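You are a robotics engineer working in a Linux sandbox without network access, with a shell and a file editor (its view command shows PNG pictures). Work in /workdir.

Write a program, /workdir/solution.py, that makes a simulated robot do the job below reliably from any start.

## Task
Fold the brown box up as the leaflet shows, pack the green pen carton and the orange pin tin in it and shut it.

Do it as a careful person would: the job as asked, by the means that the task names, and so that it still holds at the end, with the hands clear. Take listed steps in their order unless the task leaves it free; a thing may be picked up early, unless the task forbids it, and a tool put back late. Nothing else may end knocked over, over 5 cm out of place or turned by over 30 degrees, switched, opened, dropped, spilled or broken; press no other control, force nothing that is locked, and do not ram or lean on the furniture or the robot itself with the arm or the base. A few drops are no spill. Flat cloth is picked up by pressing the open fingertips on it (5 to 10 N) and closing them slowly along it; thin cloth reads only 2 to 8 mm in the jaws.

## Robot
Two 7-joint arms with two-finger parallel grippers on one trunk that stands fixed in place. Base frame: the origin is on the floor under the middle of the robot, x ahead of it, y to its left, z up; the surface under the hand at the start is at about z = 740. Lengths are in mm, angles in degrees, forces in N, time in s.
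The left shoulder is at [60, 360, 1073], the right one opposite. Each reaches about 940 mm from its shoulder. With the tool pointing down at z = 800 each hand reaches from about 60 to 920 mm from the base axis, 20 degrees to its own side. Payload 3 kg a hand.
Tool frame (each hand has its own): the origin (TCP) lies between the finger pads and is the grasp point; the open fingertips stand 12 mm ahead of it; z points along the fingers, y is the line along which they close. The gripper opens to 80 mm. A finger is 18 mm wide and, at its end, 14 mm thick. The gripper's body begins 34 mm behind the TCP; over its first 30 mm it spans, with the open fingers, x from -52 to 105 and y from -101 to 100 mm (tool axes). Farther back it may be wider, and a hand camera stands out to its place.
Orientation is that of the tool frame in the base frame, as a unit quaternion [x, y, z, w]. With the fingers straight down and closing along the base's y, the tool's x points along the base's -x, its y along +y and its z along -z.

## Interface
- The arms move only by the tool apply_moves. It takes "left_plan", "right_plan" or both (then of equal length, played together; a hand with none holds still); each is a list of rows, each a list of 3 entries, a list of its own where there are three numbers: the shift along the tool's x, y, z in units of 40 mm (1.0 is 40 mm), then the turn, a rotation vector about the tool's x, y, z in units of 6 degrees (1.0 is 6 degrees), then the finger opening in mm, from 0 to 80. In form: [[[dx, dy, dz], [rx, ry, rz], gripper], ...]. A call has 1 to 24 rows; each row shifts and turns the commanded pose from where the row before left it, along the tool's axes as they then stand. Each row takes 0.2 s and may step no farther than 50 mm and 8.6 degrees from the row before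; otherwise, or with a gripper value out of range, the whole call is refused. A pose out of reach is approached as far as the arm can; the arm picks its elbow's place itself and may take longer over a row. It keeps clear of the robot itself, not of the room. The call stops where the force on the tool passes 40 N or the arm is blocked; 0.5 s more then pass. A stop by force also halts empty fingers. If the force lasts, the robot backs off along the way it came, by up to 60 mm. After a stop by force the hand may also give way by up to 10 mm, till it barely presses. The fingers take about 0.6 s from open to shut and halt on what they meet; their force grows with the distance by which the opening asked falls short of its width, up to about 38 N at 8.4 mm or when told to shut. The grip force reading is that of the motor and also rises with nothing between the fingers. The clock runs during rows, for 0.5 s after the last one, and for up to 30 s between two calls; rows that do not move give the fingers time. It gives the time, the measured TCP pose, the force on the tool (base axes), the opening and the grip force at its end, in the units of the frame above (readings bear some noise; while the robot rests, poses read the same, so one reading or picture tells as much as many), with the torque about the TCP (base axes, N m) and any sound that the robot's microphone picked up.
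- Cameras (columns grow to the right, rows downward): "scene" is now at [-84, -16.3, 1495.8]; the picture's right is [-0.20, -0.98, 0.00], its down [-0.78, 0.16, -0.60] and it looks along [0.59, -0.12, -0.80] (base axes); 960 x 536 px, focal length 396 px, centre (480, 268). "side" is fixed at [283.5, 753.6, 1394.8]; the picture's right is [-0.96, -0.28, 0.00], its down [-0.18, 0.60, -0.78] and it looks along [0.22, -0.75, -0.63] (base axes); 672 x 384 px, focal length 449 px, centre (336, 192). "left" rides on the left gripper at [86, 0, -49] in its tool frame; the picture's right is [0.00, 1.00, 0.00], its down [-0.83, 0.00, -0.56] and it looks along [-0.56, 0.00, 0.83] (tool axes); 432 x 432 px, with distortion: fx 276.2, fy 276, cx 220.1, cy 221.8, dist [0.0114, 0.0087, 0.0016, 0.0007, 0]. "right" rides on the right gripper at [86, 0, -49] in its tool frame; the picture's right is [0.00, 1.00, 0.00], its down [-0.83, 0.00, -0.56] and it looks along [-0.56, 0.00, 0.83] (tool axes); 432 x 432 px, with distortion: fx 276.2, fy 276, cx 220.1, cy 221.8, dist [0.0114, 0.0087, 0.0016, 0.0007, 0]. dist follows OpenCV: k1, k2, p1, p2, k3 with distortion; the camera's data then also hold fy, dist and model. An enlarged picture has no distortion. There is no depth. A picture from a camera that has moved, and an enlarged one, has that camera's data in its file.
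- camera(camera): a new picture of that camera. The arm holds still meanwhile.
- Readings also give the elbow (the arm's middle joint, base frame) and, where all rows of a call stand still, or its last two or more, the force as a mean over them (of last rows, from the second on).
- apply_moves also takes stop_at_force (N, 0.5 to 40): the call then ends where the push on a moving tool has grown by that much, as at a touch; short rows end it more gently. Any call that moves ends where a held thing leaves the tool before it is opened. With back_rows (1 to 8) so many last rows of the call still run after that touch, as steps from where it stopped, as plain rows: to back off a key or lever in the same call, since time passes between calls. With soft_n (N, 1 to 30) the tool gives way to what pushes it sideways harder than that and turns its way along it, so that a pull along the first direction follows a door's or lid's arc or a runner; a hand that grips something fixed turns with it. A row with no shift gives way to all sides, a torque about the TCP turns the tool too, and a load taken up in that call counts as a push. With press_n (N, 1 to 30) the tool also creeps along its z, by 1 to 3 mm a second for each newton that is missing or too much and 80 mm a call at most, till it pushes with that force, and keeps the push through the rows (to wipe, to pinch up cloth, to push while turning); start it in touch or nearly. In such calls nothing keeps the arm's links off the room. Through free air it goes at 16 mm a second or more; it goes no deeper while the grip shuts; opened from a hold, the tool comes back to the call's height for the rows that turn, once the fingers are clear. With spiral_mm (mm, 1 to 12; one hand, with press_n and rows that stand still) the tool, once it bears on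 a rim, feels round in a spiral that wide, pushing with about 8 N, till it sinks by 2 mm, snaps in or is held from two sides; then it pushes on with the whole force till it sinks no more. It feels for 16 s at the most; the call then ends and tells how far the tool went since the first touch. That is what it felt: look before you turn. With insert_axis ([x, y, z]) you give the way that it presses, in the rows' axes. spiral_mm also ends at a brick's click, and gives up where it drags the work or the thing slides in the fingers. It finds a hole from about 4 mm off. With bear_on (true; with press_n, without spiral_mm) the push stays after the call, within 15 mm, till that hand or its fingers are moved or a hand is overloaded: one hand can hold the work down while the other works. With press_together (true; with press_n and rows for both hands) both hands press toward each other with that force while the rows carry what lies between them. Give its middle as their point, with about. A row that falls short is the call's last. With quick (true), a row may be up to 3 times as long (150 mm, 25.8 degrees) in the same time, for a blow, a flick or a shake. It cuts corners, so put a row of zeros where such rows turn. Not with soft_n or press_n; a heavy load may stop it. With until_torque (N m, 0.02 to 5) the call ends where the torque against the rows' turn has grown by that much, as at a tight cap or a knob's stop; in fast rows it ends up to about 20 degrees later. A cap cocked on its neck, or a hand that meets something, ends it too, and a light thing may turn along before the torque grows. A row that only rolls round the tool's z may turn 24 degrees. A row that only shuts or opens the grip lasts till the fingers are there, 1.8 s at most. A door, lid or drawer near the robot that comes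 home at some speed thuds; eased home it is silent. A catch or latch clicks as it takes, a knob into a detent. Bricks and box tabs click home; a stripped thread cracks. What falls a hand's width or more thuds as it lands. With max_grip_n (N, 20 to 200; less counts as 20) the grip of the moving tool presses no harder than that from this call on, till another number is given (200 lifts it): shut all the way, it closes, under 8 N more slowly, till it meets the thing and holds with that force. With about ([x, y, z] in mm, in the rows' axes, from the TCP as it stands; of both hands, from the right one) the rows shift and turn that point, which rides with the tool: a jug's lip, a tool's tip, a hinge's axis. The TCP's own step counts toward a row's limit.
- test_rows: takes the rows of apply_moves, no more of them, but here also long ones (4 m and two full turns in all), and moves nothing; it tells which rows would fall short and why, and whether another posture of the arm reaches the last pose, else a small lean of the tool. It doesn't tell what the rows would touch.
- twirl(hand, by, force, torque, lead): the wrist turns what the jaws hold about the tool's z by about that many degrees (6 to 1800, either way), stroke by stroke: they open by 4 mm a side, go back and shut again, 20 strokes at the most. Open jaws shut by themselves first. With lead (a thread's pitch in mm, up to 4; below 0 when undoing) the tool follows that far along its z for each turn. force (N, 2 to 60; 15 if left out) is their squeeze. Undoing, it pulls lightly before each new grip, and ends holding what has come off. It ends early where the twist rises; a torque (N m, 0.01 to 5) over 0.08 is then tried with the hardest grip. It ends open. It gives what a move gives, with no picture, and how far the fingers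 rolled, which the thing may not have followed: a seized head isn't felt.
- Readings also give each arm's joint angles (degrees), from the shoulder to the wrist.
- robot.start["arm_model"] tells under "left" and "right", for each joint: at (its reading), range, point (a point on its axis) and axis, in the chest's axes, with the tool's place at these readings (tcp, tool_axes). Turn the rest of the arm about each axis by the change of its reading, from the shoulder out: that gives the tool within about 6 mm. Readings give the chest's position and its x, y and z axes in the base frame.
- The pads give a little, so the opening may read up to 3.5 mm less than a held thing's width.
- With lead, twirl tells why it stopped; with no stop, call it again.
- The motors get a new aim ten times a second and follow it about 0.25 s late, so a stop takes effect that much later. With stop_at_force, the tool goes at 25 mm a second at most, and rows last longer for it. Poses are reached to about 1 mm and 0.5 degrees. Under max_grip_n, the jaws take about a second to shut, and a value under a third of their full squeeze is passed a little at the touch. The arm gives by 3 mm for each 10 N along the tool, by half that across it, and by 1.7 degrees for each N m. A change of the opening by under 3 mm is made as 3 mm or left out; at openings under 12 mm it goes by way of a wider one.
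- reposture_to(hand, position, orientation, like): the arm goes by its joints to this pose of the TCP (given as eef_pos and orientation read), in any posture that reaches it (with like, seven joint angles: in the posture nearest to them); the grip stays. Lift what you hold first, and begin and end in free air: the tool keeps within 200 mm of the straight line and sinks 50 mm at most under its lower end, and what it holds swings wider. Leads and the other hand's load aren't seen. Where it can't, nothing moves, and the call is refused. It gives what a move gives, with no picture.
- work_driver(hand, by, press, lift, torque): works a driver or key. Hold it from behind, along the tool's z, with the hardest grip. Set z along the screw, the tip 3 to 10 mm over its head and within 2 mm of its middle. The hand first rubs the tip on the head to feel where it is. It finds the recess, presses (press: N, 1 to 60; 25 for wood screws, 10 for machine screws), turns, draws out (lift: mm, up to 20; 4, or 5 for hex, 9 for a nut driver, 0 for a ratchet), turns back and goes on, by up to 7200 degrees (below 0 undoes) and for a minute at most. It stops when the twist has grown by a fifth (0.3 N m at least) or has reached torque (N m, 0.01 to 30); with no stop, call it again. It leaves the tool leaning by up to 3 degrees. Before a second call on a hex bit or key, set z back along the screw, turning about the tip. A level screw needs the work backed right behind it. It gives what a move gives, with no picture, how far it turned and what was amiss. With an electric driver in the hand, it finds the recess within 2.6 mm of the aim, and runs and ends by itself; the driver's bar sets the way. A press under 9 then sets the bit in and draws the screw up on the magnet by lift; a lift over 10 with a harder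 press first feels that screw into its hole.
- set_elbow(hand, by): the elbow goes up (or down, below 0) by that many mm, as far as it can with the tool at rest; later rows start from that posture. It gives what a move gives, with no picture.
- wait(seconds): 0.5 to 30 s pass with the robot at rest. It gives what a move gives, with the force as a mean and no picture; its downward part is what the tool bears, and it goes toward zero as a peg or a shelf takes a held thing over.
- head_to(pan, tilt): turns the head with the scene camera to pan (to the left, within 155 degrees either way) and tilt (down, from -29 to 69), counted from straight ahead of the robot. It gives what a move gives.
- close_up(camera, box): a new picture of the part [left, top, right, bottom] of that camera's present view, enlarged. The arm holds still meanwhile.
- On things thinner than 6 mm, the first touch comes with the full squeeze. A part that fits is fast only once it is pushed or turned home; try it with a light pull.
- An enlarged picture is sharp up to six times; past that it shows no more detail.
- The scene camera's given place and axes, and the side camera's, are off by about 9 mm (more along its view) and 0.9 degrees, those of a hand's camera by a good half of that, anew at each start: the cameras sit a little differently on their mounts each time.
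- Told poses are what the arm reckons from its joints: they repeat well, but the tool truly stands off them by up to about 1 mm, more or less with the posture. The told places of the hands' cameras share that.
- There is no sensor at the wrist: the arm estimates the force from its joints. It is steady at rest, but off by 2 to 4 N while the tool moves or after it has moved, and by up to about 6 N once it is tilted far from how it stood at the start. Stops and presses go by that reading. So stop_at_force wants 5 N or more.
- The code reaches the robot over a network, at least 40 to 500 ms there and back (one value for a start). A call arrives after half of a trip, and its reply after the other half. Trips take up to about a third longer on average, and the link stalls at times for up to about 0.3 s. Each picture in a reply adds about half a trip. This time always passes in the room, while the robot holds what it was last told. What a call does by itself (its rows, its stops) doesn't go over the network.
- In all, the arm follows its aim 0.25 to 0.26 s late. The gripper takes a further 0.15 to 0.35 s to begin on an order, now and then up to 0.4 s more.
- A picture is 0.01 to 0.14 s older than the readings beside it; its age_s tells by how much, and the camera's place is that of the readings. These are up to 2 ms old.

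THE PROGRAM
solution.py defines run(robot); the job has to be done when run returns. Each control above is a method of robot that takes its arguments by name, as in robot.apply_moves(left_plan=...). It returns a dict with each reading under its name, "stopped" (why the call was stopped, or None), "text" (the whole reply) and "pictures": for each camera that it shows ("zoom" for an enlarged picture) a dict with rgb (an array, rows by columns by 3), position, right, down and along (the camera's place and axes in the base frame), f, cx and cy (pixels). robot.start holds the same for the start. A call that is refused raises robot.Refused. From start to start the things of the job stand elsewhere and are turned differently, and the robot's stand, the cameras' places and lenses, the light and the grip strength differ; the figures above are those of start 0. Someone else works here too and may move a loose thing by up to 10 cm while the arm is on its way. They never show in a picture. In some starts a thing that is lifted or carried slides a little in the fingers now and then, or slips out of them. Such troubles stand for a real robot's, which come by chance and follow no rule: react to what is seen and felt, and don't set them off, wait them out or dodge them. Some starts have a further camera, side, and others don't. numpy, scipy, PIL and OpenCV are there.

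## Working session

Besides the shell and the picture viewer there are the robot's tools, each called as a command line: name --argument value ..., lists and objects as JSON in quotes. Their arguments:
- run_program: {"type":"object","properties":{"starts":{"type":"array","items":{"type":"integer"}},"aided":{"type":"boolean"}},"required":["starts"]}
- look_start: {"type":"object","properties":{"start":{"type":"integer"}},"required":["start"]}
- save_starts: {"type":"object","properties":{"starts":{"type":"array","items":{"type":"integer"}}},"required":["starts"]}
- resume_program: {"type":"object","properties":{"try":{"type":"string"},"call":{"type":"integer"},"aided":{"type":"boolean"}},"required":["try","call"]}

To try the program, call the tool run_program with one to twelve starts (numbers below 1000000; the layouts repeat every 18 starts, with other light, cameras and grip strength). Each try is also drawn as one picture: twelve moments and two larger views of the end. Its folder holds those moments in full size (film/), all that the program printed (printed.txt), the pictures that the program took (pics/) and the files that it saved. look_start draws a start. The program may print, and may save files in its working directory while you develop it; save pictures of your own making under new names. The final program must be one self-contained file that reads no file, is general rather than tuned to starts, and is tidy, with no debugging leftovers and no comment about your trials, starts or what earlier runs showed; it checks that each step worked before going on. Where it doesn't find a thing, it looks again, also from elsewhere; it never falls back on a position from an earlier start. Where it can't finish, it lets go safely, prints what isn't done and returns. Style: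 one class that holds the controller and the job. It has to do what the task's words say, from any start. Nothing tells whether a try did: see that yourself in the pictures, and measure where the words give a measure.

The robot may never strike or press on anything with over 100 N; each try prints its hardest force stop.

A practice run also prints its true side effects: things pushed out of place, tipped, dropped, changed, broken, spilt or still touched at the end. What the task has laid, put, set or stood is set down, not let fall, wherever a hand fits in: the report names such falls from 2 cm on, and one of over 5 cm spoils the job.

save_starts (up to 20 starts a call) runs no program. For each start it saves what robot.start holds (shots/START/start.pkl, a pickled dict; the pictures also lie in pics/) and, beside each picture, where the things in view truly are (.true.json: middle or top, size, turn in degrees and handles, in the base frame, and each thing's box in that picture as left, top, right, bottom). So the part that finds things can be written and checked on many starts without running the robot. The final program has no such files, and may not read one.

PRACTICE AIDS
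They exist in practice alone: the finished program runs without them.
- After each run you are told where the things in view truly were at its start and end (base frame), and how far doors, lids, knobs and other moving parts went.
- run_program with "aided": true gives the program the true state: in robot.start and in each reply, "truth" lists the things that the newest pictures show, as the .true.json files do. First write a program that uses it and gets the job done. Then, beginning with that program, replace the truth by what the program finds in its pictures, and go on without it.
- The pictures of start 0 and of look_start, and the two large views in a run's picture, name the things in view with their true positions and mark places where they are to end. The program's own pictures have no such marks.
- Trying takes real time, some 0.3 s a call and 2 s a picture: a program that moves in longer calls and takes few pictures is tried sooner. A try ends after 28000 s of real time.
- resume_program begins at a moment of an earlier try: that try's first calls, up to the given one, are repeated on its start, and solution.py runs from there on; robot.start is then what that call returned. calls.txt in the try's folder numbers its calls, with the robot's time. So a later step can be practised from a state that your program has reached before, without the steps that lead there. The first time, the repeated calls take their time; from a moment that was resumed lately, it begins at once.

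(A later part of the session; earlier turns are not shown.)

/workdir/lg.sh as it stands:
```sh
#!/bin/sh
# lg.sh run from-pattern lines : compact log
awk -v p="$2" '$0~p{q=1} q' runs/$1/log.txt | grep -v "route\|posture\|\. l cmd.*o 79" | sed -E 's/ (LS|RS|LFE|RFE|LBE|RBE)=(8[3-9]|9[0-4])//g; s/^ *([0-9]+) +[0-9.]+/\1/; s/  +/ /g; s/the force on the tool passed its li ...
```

```bash
cd /workdir; for r in 059_start0 059_start10; do echo "#### $r"; ./lg.sh $r "==== 10" 40 220; done
```

```text
#### 059_start0
371 ==== 10 folding the back wall up
376 match right True est [494.8 -68.3 -7.3] FW=91 WT=90 IW=90 LF=63 LLW=97 RLW=96 RBE=81 | err [ 1.6 -1.1 -0.1] WT=86 IW=94
376 > pinch right [ 0. -78. 28.] 9.0
379 ~ [494. -68. -7. 0.]
382 match left True est [493. -65.7 -7.3] FW=91 WT=90 IW=90 LF=63 LLW=96 RLW=96 RBE=81 | err [-0.3 1.3 0.2] IW=95 WT=86
385 ~ LF=79 
387 ~ L=11 LF=53 [494. -67. -7. 2.]
389 ~ IW=96 L=2 LF=68 
390 ~ LF=63 WT=84 [493. -67. -7. 0.]
391 ~ L=-1 
394 ~ LF=93 
395 ~ BW=91 L=19 LF=63 
397 ~ L=5 LF=88 
398 ~ LF=63 
399 ~ BW=22 
404 match right True est [494.4 -67.7 -7.3] FW=91 WT=90 IW=90 BW=10 LF=63 LLW=93 RLW=95 RBE=81 | err [ 1. -0.7 0.1] WT=82 IW=97 BW=23
404 => False est [494.4 -67.7 -7.3] FW=91 WT=90 IW=90 BW=10 LF=63 LLW=93 RLW=95 RBE=81 | err [ 1. -0.7 0.1] WT=82 IW=97 BW=23
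404 ==== 10 folding the back wall up
406 match right True est [494.7 -67.8 -7.4] FW=91 WT=90 IW=90 BW=10 LF=63 LLW=90 RLW=95 RBE=81 | err [ 1.3 -0.8 0.1] WT=82 IW=97 BW=23 LLW=95
406 > pinch right [ 0. -78. 28.] 9.0
412 match left True est [493.2 -67. -7.2] FW=91 WT=90 IW=90 BW=27 LF=64 LLW=89 RLW=97 RBE=81 | err [-0.1 0.3 0. ] IW=98 WT=82 L=4
414 ~ IW=98 LF=104 
415 ~ BW=91 L=19 LF=63 
417 ~ L=6 LF=91 
418 ~ LF=63 
419 ~ BW=23 
421 ~ WT=80 
424 match right True est [494.7 -68.5 -7.5] FW=91 WT=90 IW=90 BW=10 LF=64 LLW=88 RLW=96 RBE=81 | err [ 1.5 -0.9 -0.2] WT=80 IW=99 BW=24 LLW=95
424 => False est [494.7 -68.5 -7.5] FW=91 WT=90 IW=90 BW=10 LF=64 LLW=88 RLW=96 RBE=81 | err [ 1.5 -0.9 -0.2] WT=80 IW=99 BW=24 LLW=95
424 ==== 10 folding the back wall up
426 match right True est [494.6 -68.2 -7.5] FW=91 WT=90 IW=90 BW=9 LF=64 LLW=87 RLW=96 RBE=81 | err [ 1.4 -0.6 -0.2] WT=80 IW=99 BW=24 LLW=95
426 > pinch right [ 0. -78. 28.] 9.0
432 match left True est [493.4 -66.7 -7. ] FW=91 WT=90 IW=90 BW=29 LF=65 LLW=88 RLW=96 RBE=81 | err [0.4 0.1 0.2] IW=100 WT=80 L=4
434 ~ L=8 LF=107 
435 ~ BW=90 L=19 LF=63 
437 ~ L=6 LF=89 
438 ~ LF=63 
439 ~ BW=22 
444 match right True est [494.9 -67.5 -7.3] FW=91 WT=90 IW=90 BW=9 LF=65 LLW=88 RLW=96 RBE=81 | err [ 1.9 -0.7 -0.1] WT=79 IW=100 BW=24 LLW=95
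444 => False est [494.9 -67.5 -7.3] FW=91 WT=90 IW=90 BW=9 LF=65 LLW=88 RLW=96 RBE=81 | err [ 1.9 -0.7 -0.1] WT=79 IW=100 BW=24 LLW=95
#### 059_start10
330 ==== 10 folding the back wall up
334 match right True est [441. -7.7 0.8] FW=91 WT=90 IW=90 LF=64 LLW=100 RLW=98 | err [ 0.4 0.9 -0.2] WT=82 IW=97 RBE=95
334 > pinch right [ 0. -78. 28.] 9.0
336 ~ IW=98 [441. -7. 1. 0.]
340 match left True est [439.8 -8.2 0.7] FW=91 WT=90 IW=90 LF=64 LLW=99 RLW=98 | err [-0.6 -0.7 -0.2] IW=98 WT=82 RBE=95
343 ~ LF=80 WT=82 
345 ~ L=11 LF=52 [441. -7. 1. 2.]
347 ~ L=2 LF=67 
348 ~ LF=64 [440. -8. 1. 0.]
352 ~ LF=101 
353 ~ BW=91 L=19 LF=64 
355 ~ L=5 LF=90 
356 ~ LF=64 
357 ~ BW=22 
359 ~ WT=79 
362 match right True est [441.2 -6.4 0.9] FW=91 WT=90 IW=90 BW=14 LF=64 LLW=94 RLW=97 | err [ 0.8 1.2 -0.1] WT=79 IW=100 RBE=95 BW=23 LLW=98
362 => False est [441.2 -6.4 0.9] FW=91 WT=90 IW=90 BW=14 LF=64 LLW=94 RLW=97 | err [ 0.8 1.2 -0.1] WT=79 IW=100 RBE=95 BW=23 LLW=98
362 ==== 10 folding the back wall up
364 match right True est [441. -6.5 0.8] FW=91 WT=90 IW=90 BW=13 LF=64 LLW=93 RLW=95 | err [ 0.6 1.1 -0.2] WT=79 IW=100 RBE=95 BW=23 LLW=98
364 > pinch right [ 0. -78. 28.] 9.0
366 ~ IW=102 [440. -6. 1. 0.]
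370 match left True est [439.9 -7.9 1. ] FW=92 WT=90 IW=90 BW=27 LF=66 LLW=92 RLW=98 | err [ 0.3 -1.7 -0.2] IW=102 WT=79 RBE=95 L=4
372 ~ LF=109 
373 ~ BW=91 L=20 LF=64 
375 ~ L=6 LF=94 
376 ~ LF=64 
377 ~ BW=22 
382 match right True est [440.7 -4.5 0.9] FW=91 WT=90 IW=90 BW=12 LF=66 LLW=92 RLW=97 | err [ 1.1 1.3 -0.3] WT=78 IW=102 RBE=95 BW=22 LLW=98
382 => False est [440.7 -4.5 0.9] FW=91 WT=90 IW=90 BW=12 LF=66 LLW=92 RLW=97 | err [ 1.1 1.3 -0.3] WT=78 IW=102 RBE=95 BW=22 LLW=98
382 ==== 10 folding the back wall up
384 match right True est [440.9 -4.7 0.8] FW=91 WT=90 IW=90 BW=13 LF=66 LLW=92 RLW=95 | err [ 1.3 1.1 -0.3] WT=78 IW=102 RBE=95 BW=22 LLW=98
384 > pinch right [ 0. -78. 28.] 9.0
386 ~ [440. -4. 1. 0.]
390 match left True est [440.4 -6. 0.5] FW=92 WT=90 IW=90 BW=27 LF=67 LLW=92 RLW=98 | err [-0.1 -1.9 -0. ] IW=103 WT=78 RBE=95 L=5 LLW=98
392 ~ LF=108 
393 ~ BW=91 L=20 LF=64 
395 ~ L=6 LF=92 
396 ~ LF=64 
397 ~ BW=22 
402 match right True est [441.3 -3. 0.4] FW=91 WT=90 IW=90 BW=13 LF=67 LLW=92 RLW=97 | err [ 0.9 1. -0.1] WT=77 IW=102 BW=22
```

```bash
cd /workdir; for r in 059_start0 059_start10 059_start2 059_start6 057_start12; do echo "#### $r"; ./lg.sh $r "roll_front_wall" 60 170 | awk '/==== 6/{exit} {print}'; done; grep -n STOP runs/059_start*/log.txt | cut -c1-200
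```

```text
#### 059_start0
168 > roll_front_wall
170 ~ FW=77 
171 ~ FW=89 [490. -63. -7. 2.]
172 ~ BW=3 IW=37 LFE=103 RFE=102 WT=14 
173 ~ FW=92 IW=44 LFE=107 RFE=106 [490. -63. -7. 4.]
174 ~ BW=0 IW=56 WT=20 [490. -63. -7. 0.]
175 ~ IW=67 WT=25 
176 ~ IW=74 
176 . r cmd [ 0. -67.3 40.5] off [ 1.3 -0.7 8.3] a1.4 F [-3. -9. 28.] o 44.0
176 interrupted: the inner wall has caught on the ears
176 > withdraw
177 ~ IW=70 LFE=96 RFE=95 WT=22 
177 . r cmd [ 0. -67.3 40.5] off [ 1. -0.1 10. ] a2.2 F [ 1. -2. 2.] o 60.0 j [-41. 41. 51. 142. -57. 11. 64.]
178 ~ FW=52 IW=38 WT=11 
178 . r cmd [ 0.5 -90. 106.1] off [ -0.7 2. -11. ] a2.3 F [-0. -0. -1.] o 60.0 j [-54. 37. 65. 146. -49. 18. 58.]
183 . r cmd [ 0.5 -90. 200. ] off [ 1.1 5.4 -10.2] a2.3 F [-1. 0. -0.] o 60.0 j [-75. 38. 92. 147. -39. 32. 54.]
184 ==== 5 rolling the front wall over them
184 > hold left [ 0. 148. 3.] 80
193 match right True est [490.3 -67.6 -6.7] FW=54 WT=14 IW=37 LBE=-8 RBE=-3 | err [ 0.5 -4.2 -0.1] RBE=-7 WT=11
193 > roll_front_wall
195 ~ FW=68 
196 ~ FW=80 
197 ~ FW=86 
198 ~ FW=90 IW=41 [490. -63. -7. 2.]
199 ~ IW=55 WT=18 [490. -64. -7. 0.]
200 ~ IW=69 WT=23 
201 ~ IW=91 WT=27 
202 ~ IW=109 WT=24 
203 ~ IW=113 WT=28 
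203 . r cmd [ 0. -66.5 26. ] off [1. 1.8 4.5] a0.5 F [-0. 5. 7.] o 35.6
203 > seat_front_wall
204 STOP row 2 (left hand): LIMIT at 40 N (th [[0.0, -0.0, -1.0], [0.0, -1.0, 1.0]]
204 interrupted: row 2 (left hand): LIMIT a
204 > withdraw
205 ~ WT=22 [489. -67. -7. 0.]
206 ~ FW=52 IW=64 WT=13 
212 ==== 5 rolling the front wall over them
212 > hold left [ 0. 148. 3.] 80
221 match right True est [490.7 -67.4 -6.6] FW=50 WT=20 IW=62 LBE=-8 RBE=-3 | err [ 1.1 -0.4 0. ] RBE=-7 WT=13
221 > roll_front_wall
223 ~ FW=74 
224 ~ FW=84 
225 ~ FW=87 IW=68 
226 ~ IW=73 
228 ~ FW=84 IW=83 WT=17 
229 ~ IW=96 WT=20 
230 ~ FW=88 IW=110 
231 ~ IW=117 WT=24 
231 > seat_front_wall
232 ~ IW=120 WT=26 
233 STOP row 4 (right hand): the held thing left the tool; the commanded pose [[-1.0, -1.0, 2.0], [1.0, 1.0, 1.0]]
234 ~ IW=124 WT=32 
235 ~ FW=90 WT=45 
236 ~ WT=56 
237 STOP row 11 (right hand): LIMIT at 43 N ( [[0.0, -1.0, 2.0], [1.0, 0.0, 6.0]]
238 ~ IW=120 WT=59 [491. -68. -7. 0.]
239 . r cmd [ 0. -78. 14.] off [ 1.2 -1.2 5.2] a0.4 F [ 0. -7. 16.] o 9.0
240 STOP row 20 (right hand): LIMIT at 41 N ( [[1.0, -0.0, 3.0], [-2.0, -2.0, 6.0]]
241 ~ IW=109 WT=71 
242 . r cmd [ 0. -78. 6.] off [ 0.8 -0.8 8.2] a0.7 F [-3. -7. 21.] o 8.8
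#### 059_start10
169 > roll_front_wall
171 ~ FW=75 
172 ~ FW=87 [504. 121. 1. 2.]
173 ~ BW=3 FW=91 WT=34 
174 ~ IW=18 WT=40 [504. 121. 1. 4.]
175 ~ BW=0 IW=22 WT=49 [504. 121. 1. 0.]
176 ~ IW=28 LFE=100 RFE=98 WT=60 
177 ~ IW=61 WT=50 
177 . r cmd [ 0. -67.3 40.5] off [ 0.5 -0.4 1.8] a0.7 F [ 1. -1. 10.] o 44.4
178 ~ FW=87 IW=70 WT=59 
179 ~ IW=85 
179 > seat_front_wall
180 ~ IW=97 WT=56 
181 ~ IW=106 
182 STOP row 4 (right hand): the held thing left the tool; the commanded pose [[-1.0, 1.0, 1.0], [0.0, -0.0, 1.0]]
183 ~ FW=90 IW=116 
184 ~ IW=121 
184 . r cmd [ -0. -78. 20.] off [ 1.1 -1.3 1.4] a0.5 F [-3. -9. 6.] o 8.7
185 ~ WT=60 
185 . r cmd [ -0. -78. 7.] off [ 1.2 -1.2 13.9] a0.5 F [-10. -16. 34.] o 8.8
186 . r cmd [ -0. -78. 14.] off [ 1.9 -1.3 4. ] a0.3 F [-1. -8. 10.] o 9.0
188 ~ IW=114 WT=66 
188 . r cmd [ -0. -78. 7.] off [ 2.3 -0.5 6.6] a0.5 F [ -1. -14. 27.] o 9.2
189 . r cmd [ -0. -78. 6.] off [ 2.2 -0.4 7.5] a0.5 F [ -1. -14. 29.] o 9.0
190 . r cmd [ -0. -78. 14.] off [ 2.2 -0.4 -0.5] a0.5 F [ 4. -9. 11.] o 9.2
192 ~ IW=111 WT=69 
192 . r cmd [ -0. -78. 6.] off [ 2. -0.3 7.5] a0.4 F [ 3. -13. 26.] o 9.2
193 . r cmd [ -0. -78. 5.] off [ 0.4 -0.3 8.3] a0.5 F [ 1. -15. 28.] o 9.0
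194 . r cmd [ -0. -78. 14.] off [ 0.2 -0.4 -0.7] a0.4 F [ 6. -8. 7.] o 9.2
196 ~ IW=108 WT=72 
196 . r cmd [ -0. -78. 5.] off [ 0.1 -0.1 8.1] a0.2 F [ 1. -16. 27.] o 9.2
197 . r cmd [ -0. -78. 14.] off [ 0.1 -0.1 -0.9] a0.2 F [ 4. -10. 6.] o 9.2
198 . r cmd [ -0. -78. 14.] off [-2.5 3.7 -0.5] a0.7 F [ 1. -1. 3.] o 40.1 j [ 1. 50. 42. 110. -50. 41. 73.]
199 ! heard: click, click
199 ~ IW=95 WT=84 
199 . r cmd [ -0. -70. 3.] off [-0.4 1.2 8.7] a0.5 F [-5. -7. 24.] o 40.1
202 match right True est [504.6 123.1 0.4] FW=90 WT=39 IW=117 LBE=-1 RBE=-9 | err [ 0.4 0.8 -0.1] LBE=-12 WT=85 IW=94
202 => True est [504.6 123.1 0.4] FW=90 WT=90 IW=90 LBE=-1 RBE=-9 | err [ 0.4 0.8 -0.1] LBE=-12 WT=85 IW=94
#### 059_start2
207 > roll_front_wall
209 ~ FW=77 
210 ~ FW=89 [434. 42. -13. 2.]
211 ~ BW=4 IW=35 LFE=100 RFE=99 WT=12 [434. 43. -13. 4.]
212 ~ FW=92 IW=43 LFE=105 RFE=103 WT=15 
213 ~ BW=0 IW=53 WT=18 [434. 42. -13. 0.]
214 ~ IW=63 WT=26 
215 ~ IW=73 
215 . r cmd [ -0. -67.3 40.5] off [-0.2 -0. 7.6] a1.2 F [-1. -6. 18.] o 44.4
215 interrupted: the inner wall has caught on the ears
215 > withdraw
216 ~ IW=68 LFE=101 RFE=100 
216 . r cmd [ -0. -67.3 40.5] off [-0.8 0.8 10.2] a2.0 F [ 1. -2. 3.] o 60.2 j [-38. 57. 62. 138. -95. 27. 111.]
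217 ~ FW=52 IW=37 WT=11 
217 . r cmd [ -0.8 -89. 106.3] off [ 1. 0.6 -9.3] a1.8 F [-0. -1. -1.] o 60.2 j [-46. 51. 71. 144. -83. 29. 103.]
222 . r cmd [ -0.8 -89. 200. ] off [ 1.8 3.6 -9.2] a1.9 F [ 1. -1. 0.] o 60.2 j [-59. 51. 91. 146. -66. 39. 94.]
223 ==== 5 rolling the front wall over them
223 > hold left [ 0. 148. 3.] 80
232 match right True est [435.3 39.6 -13. ] FW=53 WT=13 IW=33 LBE=-3 RBE=-3 | err [ 1.9 -2.7 0.1] RBE=-6 LBE=-9 IW=37
232 > roll_front_wall
234 ~ FW=71 
235 ~ FW=83 
236 ~ FW=88 [434. 42. -13. 2.]
237 ~ IW=42 WT=14 
238 ~ IW=55 WT=19 [434. 42. -13. 0.]
239 ~ IW=68 WT=24 
240 ~ IW=88 WT=27 
241 ~ IW=106 
242 ~ IW=111 
242 . r cmd [ 0. -66.5 26. ] off [1.6 2.1 4.2] a0.7 F [0. 2. 8.] o 36.1
242 > seat_front_wall
243 ~ IW=115 WT=32 
243 . r cmd [ 0. -70.5 25. ] off [1.2 2.3 3. ] a0.7 F [0. 4. 4.] o 29.4 j [ 27. 25. 13. 137. -18. 18. 69.]
244 ~ IW=119 WT=37 [433. 40. -13. 0.]
245 ~ IW=123 WT=45 
246 ~ WT=58 
247 ~ IW=119 WT=60 
247 . r cmd [ 0. -78. 7.] off [ 1.3 0. 14. ] a0.6 F [ -5. -10. 34.] o 8.8
248 . r cmd [ 0. -78. 14.] off [ 1.8 -0.3 3.7] a0.4 F [ 1. -1. 8.] o 9.0
250 ~ IW=115 WT=65 
250 . r cmd [ 0. -78. 7.] off [1.6 0. 7.1] a0.6 F [ 0. -5. 24.] o 9.1
251 . r cmd [ 0. -78. 6.] off [1.2 0. 8.1] a0.5 F [-3. -7. 32.] o 9.0
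252 ~ 
254 ~ IW=107 WT=73 
254 . r cmd [ 0. -78. 6.] off [0.4 0.2 7.5] a0.3 F [ 1. -4. 24.] o 9.2
255 . r cmd [ 0. -78. 5.] off [-0.2 0.1 8.2] a0.4 F [-3. -7. 30.] o 9.1
258 ! heard: click, click
258 ~ IW=101 WT=80 
258 . r cmd [ 0. -78. 5.] off [0.1 0.3 7.7] a0.3 F [-3. -7. 26.] o 9.4
262 ~ IW=96 WT=83 
262 . r cmd [ 0. -70. 3.] off [-0.7 1. 9.2] a0.7 F [-3. -6. 23.] o 40.3
265 match right True est [434.3 40.8 -13.4] FW=89 WT=39 IW=117 LBE=-4 RBE=-4 | err [ 1.5 -0.1 -0.1] LBE=-9 WT=83 IW=96
265 => True est [434.3 40.8 -13.4] FW=90 WT=90 IW=90 LBE=-4 RBE=-4 | err [ 1.5 -0.1 -0.1] LBE=-9 WT=83 IW=96
#### 059_start6
187 > roll_front_wall
189 ~ FW=62 IW=64 WT=16 [479. 68. -1. 2.]
190 ~ FW=70 
191 ~ IW=67 [479. 68. -1. 0.]
192 ~ FW=68 IW=71 
193 ~ IW=74 WT=31 
193 . r cmd [ -0. -71.2 61.6] off [-0.1 -3.6 9.5] a0.9 F [ -2. -11. 31.] o 44.1
193 interrupted: the inner wall has caught on the ears
193 > withdraw
194 ~ FW=55 WT=19 
194 . r cmd [ -0. -71.2 61.6] off [ 0.6 -5.5 12.3] a1.8 F [ 2. -3. 5.] o 60.7 j [-36. 58. 64. 130. -72. 29. 79.]
195 ~ FW=37 IW=54 WT=13 
195 . r cmd [ 0.4 -99.4 129.4] off [ -1.4 3.1 -14.3] a1.9 F [-1. 0. -0.] o 60.7 j [-44. 56. 71. 135. -67. 31. 74.]
200 . r cmd [ 0.4 -99.4 200. ] off [ -0.3 0.6 -14.5] a1.8 F [ 2. -1. -0.] o 60.7 j [-52. 55. 84. 136. -58. 38. 71.]
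201 ==== 5 rolling the front wall over them
201 > hold left [ 0. 148. 3.] 80
210 match right True est [478.7 68.3 -0.5] FW=36 WT=17 IW=50 LBE=-2 RBE=-2 | err [0.4 0.9 0.3] LBE=-9 RBE=-9 IW=54 WT=13
210 > roll_front_wall
212 ~ FW=69 IW=56 
213 ~ FW=78 IW=59 
214 ~ IW=63 WT=16 
215 ~ FW=75 IW=68 
216 ~ FW=79 IW=71 
216 . r cmd [ 0. -71.2 61.6] off [ 0.8 -2.4 2.5] a0.5 F [-1. -3. 9.] o 44.5
217 ~ FW=82 
217 . r cmd [ 0. -68.5 51.9] off [ 0.6 -2.5 12.1] a1.0 F [-6. -7. 31.] o 43.6
217 interrupted: the inner wall has caught on the ears
217 > withdraw
218 ~ FW=73 IW=54 WT=13 
218 . r cmd [ 0. -68.5 51.9] off [ 1. -3.3 13.3] a1.5 F [ 1. -3. 4.] o 59.8 j [-14. 37. 45. 134. -28. 9. 51.]
219 ~ FW=44 
219 . r cmd [ 0.8 -94.8 120.5] off [ -0.1 -0. -13.6] a1.1 F [2. 2. 2.] o 59.6 j [-28. 33. 57. 139. -25. 13. 47.]
224 . r cmd [ 0.8 -94.8 200. ] off [ 0.3 -1.7 -13.4] a1.1 F [ 2. -1. 0.] o 59.6 j [-46. 29. 78. 140. -19. 23. 45.]
225 . r cmd [ -73. -609. 307.7] off [ 2.5 -0.5 -2.7] a0.4 F [-0. 2. -0.] o 59.6 j [-133. 65. 119. 144. -52. 86. -30.]
225 ==== 5 rolling the front wall over them
225 > hold left [ 0. 148. 3.] 80
234 match right True est [478.4 68.8 -0.7] FW=42 WT=18 IW=53 LBE=-3 RBE=-2 | err [-0.4 1.6 0.1] LBE=-9 RBE=-9 WT=13
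234 > roll_front_wall
236 ~ FW=71 
237 ~ FW=79 IW=57 
238 ~ IW=60 
239 ~ IW=66 WT=16 
240 ~ IW=71 
240 . r cmd [ 0. -71.2 61.6] off [-0.8 -2.4 2.6] a0.5 F [ 1. -3. 7.] o 44.3
241 ~ FW=82 IW=83 WT=21 
242 ~ IW=94 
243 ~ FW=87 IW=106 WT=25 
244 ~ IW=117 
244 > seat_front_wall
245 ~ FW=90 IW=125 
246 STOP row 3 (left hand): LIMIT at 40 N (th [[-0.0, 0.0, 0.0], [2.0, -0.0, -1.0]]
246 interrupted: row 3 (left hand): LIMIT a
246 > withdraw
247 ~ IW=118 WT=21 [479. 61. -1. 0.]
248 ~ FW=52 IW=73 WT=13 [479. 59. -1. 0.]
252 ~ [478. 61. -1. 0.]
254 ==== 5 rolling the front wall over them
254 > hold left [ 0. 148. 3.] 80
263 match right True est [478.2 63. -1. ] FW=49 WT=22 IW=67 LBE=-3 RBE=-2 | err [-0.4 1.6 0.1] LBE=-9 RBE=-9 IW=71 WT=13
263 > roll_front_wall
#### 057_start12
183 > roll_front_wall
186 ~ FW=84 IW=86 WT=16 
187 ~ FW=89 IW=95 
188 ~ IW=109 WT=19 
189 STOP row 5 (right hand): the held thing left the tool; the commanded pose [[1.0, -2.0, 0.0], [1.0, -2.0, 0.0]]
190 ~ IW=117 WT=23 
190 > seat_front_wall
191 ~ IW=120 WT=27 
192 ~ IW=124 WT=31 
193 ~ WT=45 
194 ~ WT=57 
194 . r cmd [ 0. -78. 20.] off [-0.4 -0.9 1.8] a0.5 F [-4. -4. 7.] o 8.9
195 ~ IW=119 WT=60 
195 . r cmd [ 0. -78. 7.] off [ 0.4 -1.1 12.4] a0.5 F [ -5. -11. 35.] o 8.9
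196 . r cmd [ 0. -78. 14.] off [ 0.5 -0.8 4.3] a0.3 F [-1. -6. 12.] o 8.9
198 ~ IW=114 WT=66 
198 . r cmd [ 0. -78. 7.] off [ 1.2 -0.6 6.6] a0.6 F [ -2. -10. 28.] o 9.2
199 . r cmd [ 0. -78. 6.] off [ 1.3 -0.6 7.5] a0.5 F [ -4. -12. 34.] o 8.9
200 . r cmd [ 0. -78. 14.] off [ 1.3 -0.6 -0.4] a0.4 F [-1. -9. 14.] o 9.2
202 ~ IW=104 WT=77 
202 . r cmd [ 0. -78. 6.] off [ 1. -0.2 6.5] a0.3 F [ 1. -12. 29.] o 9.2
203 . r cmd [ 0. -78. 5.] off [ 0.6 -0.2 7.4] a0.3 F [ -1. -14. 36.] o 9.2
204 . r cmd [ 0. -78. 14.] off [ 0.5 -0.2 -1.6] a0.2 F [ 5. -7. 7.] o 9.2
205 ! heard: click, click
206 ~ IW=100 WT=80 
206 . r cmd [ 0. -78. 5.] off [ 0.2 -0.1 7. ] a0.3 F [ 1. -11. 27.] o 9.2
210 ~ IW=94 WT=87 
210 . r cmd [ 0. -70. 3.] off [-1.9 2.8 8.4] a0.4 F [ 0. -4. 25.] o 40.2
213 match right True est [428.3 -0.4 -1. ] FW=91 WT=53 IW=107 LBE=-3 RBE=-2 | err [ 0.5 0.2 -0.1] RBE=-8 LBE=-8 WT=85 IW=94
213 => True est [428.3 -0.4 -1. ] FW=90 WT=90 IW=90 LBE=-3 RBE=-2 | err [ 0.5 0.2 -0.1] RBE=-8 LBE=-8 WT=85 IW=94
runs/059_start0/log.txt:158: 204  418.7   STOP stopped in row 2 (left hand): the force on the tool passed its limit at 40 N (th [[0.0, -0.0, -1.0], [0.0, -1.0, 1.0]]
runs/059_start0/log.txt:181: 233  479.8   STOP stopped in row 4 (right hand): the held thing left the tool; the commanded pose  [[-1.0, -1.0, 2.0], [1.0, 1.0, 1.0]]
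runs/059_start0/log.txt:185: 237  487.7   STOP stopped in row 11 (right hand): the force on the tool passed its limit at 43 N ( [[0.0, -1.0, 2.0], [1.0, 0.0, 6.0]]
runs/059_start0/log.txt:189: 240  495.4   STOP stopped in row 20 (right hand): the force on the tool passed its limit at 41 N ( [[1.0, -0.0, 3.0], [-2.0, -2.0, 6.0]]
runs/059_start10/log.txt:137: 182  393.3   STOP stopped in row 4 (right hand): the held thing left the tool; the commanded pose  [[-1.0, 1.0, 1.0], [0.0, -0.0, 1.0]]
runs/059_start17/log.txt:115: 166  310.2   STOP stopped in row 14 (left hand): the force on the tool passed its limit at 40 N (t [[-2.0, -1.0, 5.0], [1.0, -1.0, 0.0]]
runs/059_start17/log.txt:150: 211  405.9   STOP stopped in row 2 (right hand): the force on the tool passed its limit at 40 N (t [[-2.0, -0.0, 0.0], [1.0, -1.0, 3.0]]
runs/059_start2/log.txt:110: 157  310.1     STOP stopped in row 4 (right hand): the force on the tool passed its limit at 40 N (t [[-2.0, -1.0, 10.0], [-1.0, -0.0, -0.0]]
runs/059_start6/log.txt:186: 246  536.1   STOP stopped in row 3 (left hand): the force on the tool passed its limit at 40 N (th [[-0.0, 0.0, 0.0], [2.0, -0.0, -1.0]]
runs/059_start6/log.txt:209: 275  598.5   STOP stopped in row 4 (right hand): the held thing left the tool; the commanded pose  [[-1.0, -1.0, 2.0], [2.0, 2.0, 2.0]]
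runs/059_start8/log.txt:127: 167  331.6   STOP stopped in row 5 (right hand): the held thing left the tool; the commanded pose  [[-1.0, -0.0, 1.0], [-5.0, 2.0, 1.0]]
runs/059_start8/log.txt:134: 172  340.1   STOP stopped in row 10 (right hand): the force on the tool passed its limit at 43 N ( [[-1.0, 1.0, 4.0], [-4.0, -0.0, 4.0]]
runs/059_start8/log.txt:138: 175  345.6   STOP stopped in row 11 (right hand): the force on the tool passed its limit at 41 N ( [[-0.0, -1.0, 2.0], [-1.0, 1.0, 1.0]]
runs/059_start8/log.txt:217: 253  504.1   STOP stopped in row 2 (left hand): the force on the tool passed its limit at 40 N (th [[-2.0, -0.0, 1.0], [-2.0, -0.0, -0.0]]
runs/059_start8/log.txt:236: 274  547.3   STOP stopped in row 1 (left hand): the force on the tool passed its limit at 40 N (th [[0.0, -1.0, -0.0], [-2.0, 2.0, 1.0]]
```

```bash
cd /workdir; for r in 059_start8; do echo "#### $r"; ./lg.sh $r "roll_front_wall" 45 170 | awk '/==== 6/{exit} {print}'; done; cat sim.py; cat t_seat.py
```

```text
#### 059_start8
156 > roll_front_wall
158 ~ FW=72 IW=56 
159 ~ FW=83 
160 ~ FW=86 
161 ~ IW=62 
162 ~ IW=73 WT=11 
163 ~ IW=85 
164 ~ FW=89 IW=99 WT=16 
165 ~ IW=113 
166 ~ IW=122 
166 > seat_front_wall
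167 STOP row 5 (right hand): the held thing left the tool; the commanded pose [[-1.0, -0.0, 1.0], [-5.0, 2.0, 1.0]]
168 ~ IW=126 WT=20 [ 497. -125. -1. 0.]
169 ~ WT=29 
170 ~ IW=123 WT=44 
170 . r cmd [ 0. -76. 22.] off [ 0.4 -2.2 2.1] a0.2 F [-4. -7. 6.] o 15.8
171 ~ WT=56 
171 . r cmd [ 0. -78. 20.] off [ 0.4 -3.2 2.3] a0.4 F [-4. -9. 8.] o 8.6
172 STOP row 10 (right hand): LIMIT at 43 N ( [[-1.0, 1.0, 4.0], [-4.0, -0.0, 4.0]]
173 ~ IW=120 WT=59 
174 . r cmd [ 0. -78. 14.] off [ 1.4 -2.6 6. ] a0.0 F [-4. -8. 20.] o 8.9
175 STOP row 11 (right hand): LIMIT at 41 N ( [[-0.0, -1.0, 2.0], [-1.0, 1.0, 1.0]]
176 ~ [ 499. -124. -1. 0.]
177 ~ [ 497. -124. -2. 0.]
177 . r cmd [ 0. -78. 6.] off [ 0.5 -2.7 8.4] a0.6 F [-4. -7. 25.] o 8.6
178 . r cmd [ 0. -78. 14.] off [ 0.3 -2.7 0.5] a0.4 F [ 1. -4. 8.] o 8.9
180 ~ IW=116 WT=64 
180 . r cmd [ 0. -78. 6.] off [ 1. -1.4 8. ] a0.4 F [ -3. -11. 26.] o 8.9
181 . r cmd [ 0. -78. 5.] off [ 0.7 -1.4 9.1] a0.5 F [ -5. -13. 30.] o 8.9
182 . r cmd [ 0. -78. 14.] off [ 0.6 -1.4 0.1] a0.4 F [ 1. -10. 4.] o 8.9
184 ~ IW=110 WT=70 
184 . r cmd [ 0. -78. 5.] off [ 1.1 -1.2 8.4] a0.1 F [ -2. -15. 28.] o 9.2
185 . r cmd [ 0. -78. 14.] off [ 0.6 -1. -0.4] a0.2 F [ 1. -11. 1.] o 9.2
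186 ~ IW=98 WT=56 
186 . r cmd [ 0. -78. 14.] off [-1.5 4.6 1.2] a0.9 F [-1. -2. 5.] o 40.3 j [-29. 35. 41. 137. -55. 26. 60.]
187 ~ IW=70 WT=89 
187 . r cmd [ 0. -70. 3.] off [ 0.5 -0.1 8.3] a0.6 F [-8. -3. 26.] o 40.3
188 ~ FW=52 WT=44 
190 match right True est [ 497.2 -123.4 -1.5] FW=53 WT=29 IW=86 LBE=-8 RBE=-2 | err [-0. 0.2 -0.1] RBE=-7 IW=71 WT=44
190 => False est [ 497.2 -123.4 -1.5] FW=53 WT=29 IW=86 LBE=-8 RBE=-2 | err [-0. 0.2 -0.1] RBE=-7 IW=71 WT=44
190 ==== 5 rolling the front wall over them
191 > hold left [ 0. 148. 3.] 80
197 match right True est [ 496.9 -124.2 -1.4] FW=53 WT=29 IW=86 LBE=-8 RBE=-3 | err [-0.3 -0.3 -0.1] RBE=-7 IW=71 WT=44
197 > roll_front_wall
198 ~ 
"""Own rough model of the blank and two floating hands, for designing motions."""
import numpy as np, mujoco, cv2
from scipy.spatial.transform import Rotation as Rot
from scipy.spatial import ConvexHull
exec(open('/workdir/dev/lib0.py').read().split('class Dev')[0]); exec(open('/workdir/dev/kin.py').read())
def rect(x0,x1,y0,y1): return [(x0,y0),(x1,y0),(x1,y1),(x0,y1)]
PAN={'floor':(None,None,None,0,[rect(-91.5,91.5,-73,81.5),rect(-91.5,91.5,-81.5,-77.5),rect(-32.5,32.5,-77.5,-73),rect(69,91.5,-77.5,-73),rect(-91.5,-69,-77.5,-73)]),
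 'front wall':('floor',(0,-81.5),(-1,0),186,[rect(-93,93,-136.6,-81.5)]),
 'wall top':('front wall',(0,-136.6),(-1,0),178,[rect(-89,89,-143.4,-136.6)]),
 'inner wall':('wall top',(0,-143.4),(-1,0),174,[rect(-87,87,-196.3,-143.4),rect(34,68,-199.3,-196.3),rect(-68,-34,-199.3,-196.3)]),
 'back wall':('floor',(0,81.5),(1,0),183,[rect(-91.5,91.5,81.5,136.6)]),
 'lid':('back wall',(0,136.6),(1,0),174,[rect(-87,87,136.6,289.7)]),
 'lid flap':('lid',(0,289.7),(1,0),164,[[(-82,289.7),(82,289.7),(70.5,335.5),(-70.5,335.5)]])}
for n,g in(('left',-1),('right',1)):
    PAN[n+' side']=('floor',(g*91.5,0),(0,-g),157,[rect(g*91.5,g*146.7,-78.3,78.3)])
    for m,k in(('front',-1),('back',1)):
        PAN[f'{n} {m} ear']=(n+' side',(g*120,k*78.3),(k,0),70,[[(g*x,k*y) for x,y in[(94.5,78.3),(145,78.3),(145,117),(135,137),(94.5,137)]]])
    PAN[n+' lid wing']=('lid',(g*87,200),(0,-g),139,[[(g*x,y) for x,y in[(87,142),(100,145),(112,152),(123,164),(130,178),(134.5,193),(134.5,263),(87,281)]]])
def boxv(x0,x1,y0,y1,z0,z1): return [(x,y,z) for x in(x0,x1) for y in(y0,y1) for z in(z0,z1)]
HAND={'body':boxv(-21,21,-100,100,-34,-35)+boxv(-32,32,-101,101,-60,-100),'blk':boxv(-52,-30,-15,15,-44,-95),
 'cam':[(89,y,-41.5) for y in(-13,13)]+[(105,y,-61) for y in(-13,13)]+[(68,y,-56) for y in(-13,13)]+[(84,y,-76) for y in(-13,13)],
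 'wrist':[(44*np.cos(a),44*np.sin(a),z) for a in np.arange(8)*np.pi/4 for z in(-100,-230)]}
FING={'tip':boxv(-8.75,8.75,0,14.5,-5,12.3),'shank':boxv(-8.75,8.75,1.5,14.5,-5,-5.1)+boxv(-10.5,10.5,4,26,-33,-34)}
class Refused(Exception): pass
class Local:
    Refused=Refused
    def __init__(s,x=500,y=80,yaw=0,mu=.5,muf=1.15,mut=.4,k=4.0,angles=None,kin=True,goods=((402,-390,144),(562,-385,0)),latch=True):
        s.meshes={}; s.kin=kin; s.latch=latch
        def geom(name,V,**a):
            V=np.array(V,float)/1000; V=V[ConvexHull(V).vertices]; s.meshes[name]=V
            lo,hi=V.min(0),V.max(0); at=' '.join(f'{k}="{v}"' for k,v in a.items())
            if len(V)==8 and all(np.all((np.abs(V[:,i]-lo[i])<1e-9)|(np.abs(V[:,i]-hi[i])<1e-9)) for i in range(3)):
                return f'<geom name="{name}" type="box" pos="{" ".join(map(str,(lo+hi)/2))}" size="{" ".join(map(str,(hi-lo)/2))}" {at}/>'
            assets.append(f'<mesh name="{name}" vertex="{" ".join(map(str,V.ravel()))}"/>'); return f'<geom name="{name}" type="mesh" mesh="{name}" {at}/>'
        assets=[]
        def body(n):
            par,pv,ax,L,polys=PAN[n]
            t=f'<body name="{n}"'+(f' pos="{x/1000} {y/1000} .7415" euler="0 0 {yaw}"><freejoint/>' if par is None else f'><joint name="{n}" pos="{pv[0]/1000} {pv[1]/1000} 0" axis="{ax[0]} {ax[1]} 0" range="-100 172" stiffness="{k*L/1000}" damping="{k*L/1000*.03}" armature="2e-5" frictionloss="1e-5" solreffriction=".002 1" solimpfriction=".9999 .9999 .001"/>')
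            for i,p in enumerate(polys): t+=geom(f'{n}:{i}',[(a,b,z) for a,b in p for z in(-1.5,1.5)],density=165,friction=f'{mu} 0 0')
            return t+''.join(body(c) for c in PAN if PAN[c][0]==n)+'</body>'
        w=body('floor'); act=''; eq=''
        s.cmd={'left':pose([533,156,980],DOWN),'right':pose([535,-237,1013],DOWN)}
        s.j={'left':np.array([16.2,1.2,7.1,131.6,-.1,47.1,23.7]),'right':np.array([9.1,-5.6,5.3,134.3,.7,51.3,14.])}
        for h in HANDS:
            w+=f'<body name="{h}" gravcomp="1" pos="{" ".join(map(str,s.cmd[h][:3,3]/1000))}" quat="0 0 1 0"><freejoint name="{h}"/><inertial pos="0 0 0" mass="3" diaginertia=".03 .03 .03"/>'
            for n,V in HAND.items(): w+=geom(f'{h}/{n}',V,friction=f'{muf} 0 0')
            for f,g in(('p',1),('m',-1)):
                w+=f'<body gravcomp="1"><joint name="{h}{f}" type="slide" axis="0 {g} 0" range="0 .04" damping="150" armature="1"/>'
                for n,V in FING.items(): w+=geom(f'{h}/{n}{f}',np.array(V)*[1,g,1],mass=.02,friction=f'{muf} 0 0',contype=2 if h=='left' else 4,conaffinity=5 if h=='left' else 3)
                w+='</body>'; act+=f'<position joint="{h}{f}" kp="9000" forcerange="-35 35"/>'
            w+='</body>'; eq+=f'<joint joint1="{h}p" joint2="{h}m" solref=".004 1"/>'
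        for (n,V,m),(gx,gy,ga) in zip((('green pen carton',boxv(-70,70,-21,21,-9,9),.04),('orange pin tin',[(27*np.cos(a),27*np.sin(a),z) for a in np.arange(16)*np.pi/8 for z in(-9,9)],.04)),goods):
            w+=f'<body name="{n}" pos="{gx/1000} {gy/1000} .749" euler="0 0 {ga}"><freejoint/>'+geom(n,V,mass=m,friction='.5 0 0')+'</body>'
        xml=f'<mujoco><option timestep=".001" integrator="implicitfast" cone="elliptic" impratio="10"/><default><geom solref=".004 1" solimp=".95 .99 .001"/></default><asset>{"".join(assets)}</asset><worldbody><geom name="table" type="plane" size="2 2 .1" pos="0 0 .74" friction="{mut} 0 0"/>{w}</worldbody><actuator>{act}</actuator><equality>{eq}</equality></mujoco>'
        s.m=m=mujoco.MjModel.from_xml_string(xml); s.d=d=mujoco.MjData(m)
        s.names=[n for n in PAN if n!='floor']; s.qa=np.array([m.joint(n).qposadr[0] for n in s.names]); s.da=np.array([m.joint(n).dofadr[0] for n in s.names]); s.k0=np.array([m.joint(n).stiffness[0] for n in s.names])
        s.ja=np.array([m.joint(n).id for n in s.names]); s.amax=np.array([(angles or {}).get(n,0)/.62+6 for n in s.names])
        for n,a in (angles or {}).items(): d.qpos[m.joint(n).qposadr[0]]=np.radians(a); m.qpos_spring[m.joint(n).qposadr[0]]=np.radians(a)/1.113
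        s.grip={h:80. for h in HANDS}; s.aim=dict(s.cmd); s.F={h:np.zeros(3) for h in HANDS}
        for h in HANDS: d.qpos[m.joint(h+'p').qposadr[0]]=d.qpos[m.joint(h+'m').qposadr[0]]=.04
        s.hb={h:(m.body(h).id,m.joint(h).qposadr[0],m.joint(h).dofadr[0]) for h in HANDS}
        s.gb={n:m.geom(n).bodyid[0] for n in s.meshes}; s.hull={n:ConvexHull(V) for n,V in s.meshes.items()}
        s.frames=[]; s.touch={}; s.minclear=(999,); s.warn=set(); s.clicked=False
        mujoco.mj_forward(m,d); s.run(.1); s.start=s.read()
    def at(s,h):
        q=s.d.qpos[s.hb[h][1]:][:7]; return pose(q[:3]*1000,Rot.from_quat(q[[4,5,6,3]]).as_matrix())
    def run(s,T,to=None,stop=None):
        m,d=s.m,s.d; n=int(round(T/.004)); A=dict(s.aim); to=to or {}
        W={h:Rot.from_matrix(A[h][:3,:3].T@to[h][:3,:3]).as_rotvec() if h in to else np.zeros(3) for h in HANDS}
        Q={h:Rot.from_matrix(A[h][:3,:3]).as_quat()[[3,0,1,2]] for h in HANDS}; e=np.zeros(3); f6=np.zeros(6)
        for i in range(n):
            u=(i+1)/n
            for k,h in enumerate(HANDS):
                b,qa,va=s.hb[h]; p=A[h][:3,3]+(to[h][:3,3]-A[h][:3,3])*u if h in to else A[h][:3,3]
                v=(to[h][:3,3]-A[h][:3,3])/1000/T if h in to else 0
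                q=Q[h].copy(); mujoco.mju_quatIntegrate(q,W[h],u); mujoco.mju_subQuat(e,q,d.qpos[qa+3:qa+7])
                F=2600*(p/1000-d.qpos[qa:qa+3]); s.F[h]=-F
                d.qfrc_applied[va:va+3]=F+150*(v-d.qvel[va:va+3]); d.qfrc_applied[va+3:va+6]=34*e+1.8*(W[h]/T-d.qvel[va+3:va+6])
                d.ctrl[2*k:2*k+2]+=np.clip(s.grip[h]/2000-d.ctrl[2*k],-.0003,.0003) if d.time>0 else .04
            mujoco.mj_step(m,d,4)
            a=np.degrees(d.qpos[s.qa]); r=np.degrees(m.qpos_spring[s.qa])
            for bound,tau in((8+.5*np.abs(a),.1),(5.3+.44*np.abs(a),3.)): r+=(np.clip(r,a-bound,a+bound)-r)*.004/tau
            s.amax=np.maximum(s.amax,np.abs(a)); kk=s.k0*16/np.maximum(16,8+.5*s.amax)*(1+.0015*s.amax); m.jnt_stiffness[s.ja]=kk; m.dof_damping[s.da]=kk*.03
            m.qpos_spring[s.qa]=np.radians(r); m.dof_frictionloss[s.da]=kk*np.radians(np.abs(r))*.113+1e-5
            if s.latch and not s.clicked and np.all(np.abs(a[:3]-90)<[5,11,12]) and abs(a[:3].sum()-270)<2:
                s.clicked=True; s.heard='heard: click, click'
            if s.clicked:
                m.qpos_spring[s.qa[:3]]=np.pi/2
                m.jnt_stiffness[s.ja[:3]]=5; m.dof_damping[s.da[:3]]=.05
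            if i%10==0:
                for c in range(d.ncon):
                    g=sorted(m.geom(x).name for x in d.contact[c].geom); t=[x for x in g if '/' in x]
                    if t and(len(t)==2 or 'tip' not in t[0]):
                        mujoco.mj_contactForce(m,d,c,f6); key=' x '.join(x.split(':')[0] for x in g); s.touch[key]=max(s.touch.get(key,0),round(float(f6[0]),1))
            if any(np.linalg.norm(s.F[h]-(stop[1][h] if stop else 0))>(stop[0] if stop else 40) for h in to):
                for h in HANDS: s.aim[h]=s.cmd[h]=s.at(h)
                return True
        s.aim.update(to)
    def read(s,stopped=None):
        d,m=s.d,s.m; r={'t':d.time,'stopped':stopped,'text':(stopped or '')+s.heard,'pictures':{}}
        s.heard=''
        for h in HANDS:
            T=s.at(h); r.update({h+'_eef_pos':T[:3,3].round(1).tolist(),h+'_orientation':Rot.from_matrix(T[:3,:3]).as_quat().tolist(),h+'_contact_force':s.F[h].round(1).tolist(),h+'_opening':round(2000*d.qpos[m.joint(h+'p').qposadr[0]],1),h+'_gripper_force':round(-d.actuator_force[0 if h=='left' else 2],1),h+'_joint angles':s.j[h].round(1).tolist()})
        r['truth']=[]
        for n,b in(('brown box','floor'),('green pen carton',)*2,('orange pin tin',)*2):
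            R=d.body(b).xmat.reshape(3,3); r['truth'].append(dict(name=n,centre=(d.body(b).xpos*1000).round().tolist(),yaw=round(np.degrees(np.arctan2(R[1,0],R[0,0]))),tilt=round(np.degrees(np.arccos(min(1,R[2,2]))))))
        r['truth']+=[dict(name='brown box '+n,now=round(float(np.degrees(d.qpos[a])),1)) for n,a in zip(s.names,s.qa)]
        return r
    def track(s):
        if not s.kin: return
        for h in HANDS:
            s.j[h],ok=ik(h,s.cmd[h],s.j[h],8)
            if not ok: s.warn.add(h+' out of reach')
            mg=np.minimum(s.j[h]-LIM[:,0],LIM[:,1]-s.j[h])
            if mg.min()<4: s.warn.add(f'{h} joint {mg.argmin()+1} at limit')
        s.minclear=min(s.minclear,clear(s.j['left'],s.j['right']))
    def apply_moves(s,left_plan=None,right_plan=None,stop_at_force=None,**k):
        P={h:p for h,p in(('left',left_plan),('right',right_plan)) if p}; stop=(stop_at_force,dict(s.F)) if stop_at_force else None
        for i in range(len(next(iter(P.values())))):
            T=.2
            for h,p in P.items():
                sh,tu,g=p[i]; sh=np.array(sh)*40; assert np.linalg.norm(sh)<=50 and np.linalg.norm(tu)*6<=(24 if abs(tu[0])+abs(tu[1])+np.abs(sh).sum()<1e-3 else 8.6) and 0<=g<=80
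                s.cmd[h]=s.cmd[h]@pose(sh,Rot.from_rotvec(np.array(tu)*6,degrees=True).as_matrix()); s.grip[h]=g
                if stop: T=max(T,np.linalg.norm(sh)/25)
            s.track()
            if s.run(T,{h:s.cmd[h] for h in P},stop): s.run(.5); return s.read('stopped: force')
            if s.film and int(s.d.time/s.film)>len(s.frames)-s.f0: s.snap()
        s.run(.7); return s.read()
    film=0; f0=0; heard=''
    def wait(s,seconds): s.run(seconds); return s.read()
    def reposture_to(s,hand,position,orientation,like=None):
        T=pose(position,Rot.from_quat(orientation).as_matrix()); s.cmd[hand]=T; s.run(2.5,{hand:T}); s.run(.5)
        s.j[hand]=ik(hand,T,like if like is not None else s.j[hand])[0]; return s.read()
    def report(s):
        if s.touch or s.warn or s.minclear[0]<15: print('      touches',s.touch,s.warn or '','clear %.0f'%s.minclear[0],*s.minclear[1:])
        s.touch={}; s.warn=set(); s.minclear=(999,)
    def snap(s,tag=''):
        d=s.d; fl=d.body('floor'); R=fl.xmat.reshape(3,3); B=pose(fl.xpos*1000,rot(EZ,np.degrees(np.arctan2(R[1,0],R[0,0])))); tris=[]
        for n,V in s.meshes.items():
            if 'wrist' in n: continue
            b=s.gb[n]; Rb=d.xmat[b].reshape(3,3); Wd=(V@Rb.T*1000+d.xpos[b]*1000-B[:3,3])@B[:3,:3]; H=s.hull[n]
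            col=(200,150,150) if n.startswith('left/') else (150,150,210) if n.startswith('right/') else (60,140,40) if 'green' in n else (30,120,240) if 'orange' in n else (60,170,210) if 'ear' in n or 'wing' in n else (100,150,190)
            N=H.equations[:,:3]@Rb.T@B[:3,:3]
            for t,nn in zip(H.simplices,N): tris.append((Wd[t],nn,col,'/' in n))
        s.frames.append((f'{d.time:.1f} {tag}',tris))
def draw(frames,file,views=((-125,35),),centre=(0,0,50),scale=.8,size=(330,250),cols=4):
    ims=[]
    for tag,tris in frames:
        for az,el in views:
            e=np.array([np.cos(np.radians(az))*np.cos(np.radians(el)),np.sin(np.radians(az))*np.cos(np.radians(el)),np.sin(np.radians(el))]); r=np.cross(EZ,e); r/=np.linalg.norm(r); u=np.cross(e,r)
            im=np.full((size[1],size[0],3),255,np.uint8); zb=np.full(im.shape[:2],-1e9); yy,xx=np.mgrid[:size[1],:size[0]]; hand=np.zeros_like(im); hz=zb.copy()
            for V,n,col,ish in tris:
                if n@e<.01: continue
                V=V-centre; P=np.c_[V@r*scale+size[0]/2,size[1]/2-V@u*scale]; mk=np.zeros(zb.shape,np.uint8); cv2.fillConvexPoly(mk,(P*8).astype(np.int32),1,shift=3); mk=mk>0
                z=np.clip((n@V[0]-(n@r)*(xx[mk]-size[0]/2)/scale-(n@u)*(size[1]/2-yy[mk])/scale)/(n@e),(V@e).min(),(V@e).max())
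                Z,I=(hz,hand) if ish else (zb,im); w=z>Z[mk]; Z[yy[mk][w],xx[mk][w]]=z[w]; I[yy[mk][w],xx[mk][w]]=np.array(col)*(.65+.35*n@np.array([-.35,-.55,.75]))
            f=hz>zb; im[f]=(im[f]*.35+hand[f]*.65); cv2.putText(im,tag,(3,12),0,.4,(0,0,0)); im[-1]=0; im[:,-1]=0; ims.append(im)
    ims+=[ims[0]*0]*(-len(ims)%cols)
    cv2.imwrite(file,np.vstack([np.hstack(ims[i:i+cols]) for i in range(0,len(ims),cols)]))
from t_loc import *
def trial(side=85,ear=91,pre=(45,43,4),err=(0,0,0),quiet=True,**k):
    r=sim.Local(500,80,0,angles={**{f'{x} side':side for x in SIDES},**{f'{x} front ear':ear for x in SIDES},**dict(zip(('front wall','wall top','inner wall'),pre))},kin=False,**k); j=L(r); j.working={'left','right'}; j.quiet=True; j.sync()
    j.hold('left',np.array([0,148,CARD]),ALONG); j.sync(); j.quiet=quiet; j.place=j.place+err; o=[]; stops=[0]; old=r.apply_moves; ops=[]
    def am(**k):
        x=old(**k); stops[0]+=bool(x['stopped']); ops.append(round(x['right_opening'])); return x
    r.apply_moves=am
    def note(): a=j.ang(); o.append([round(a[n]) for n in('front wall','wall top','inner wall','left front ear','left side')])
    try:
        for f in (j.roll_front_wall,j.seat_front_wall): ops.clear(); f(); note()
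    except InterruptedError: o.append('stop')
    print(side,ear,pre,err,k,*o,'clicks',j.clicks,'stops',stops,ops[3:-3],flush=True); return r
def go(k): trial(**k)
if __name__=='__main__':
    from multiprocessing import Pool
    Pool(2).map(go,[dict(pre=p,**k) for p in((45,43,4),(22,10,56)) for k in({},dict(mu=.9),dict(err=(0,2,0)),dict(err=(0,-2,0)))],1)
```

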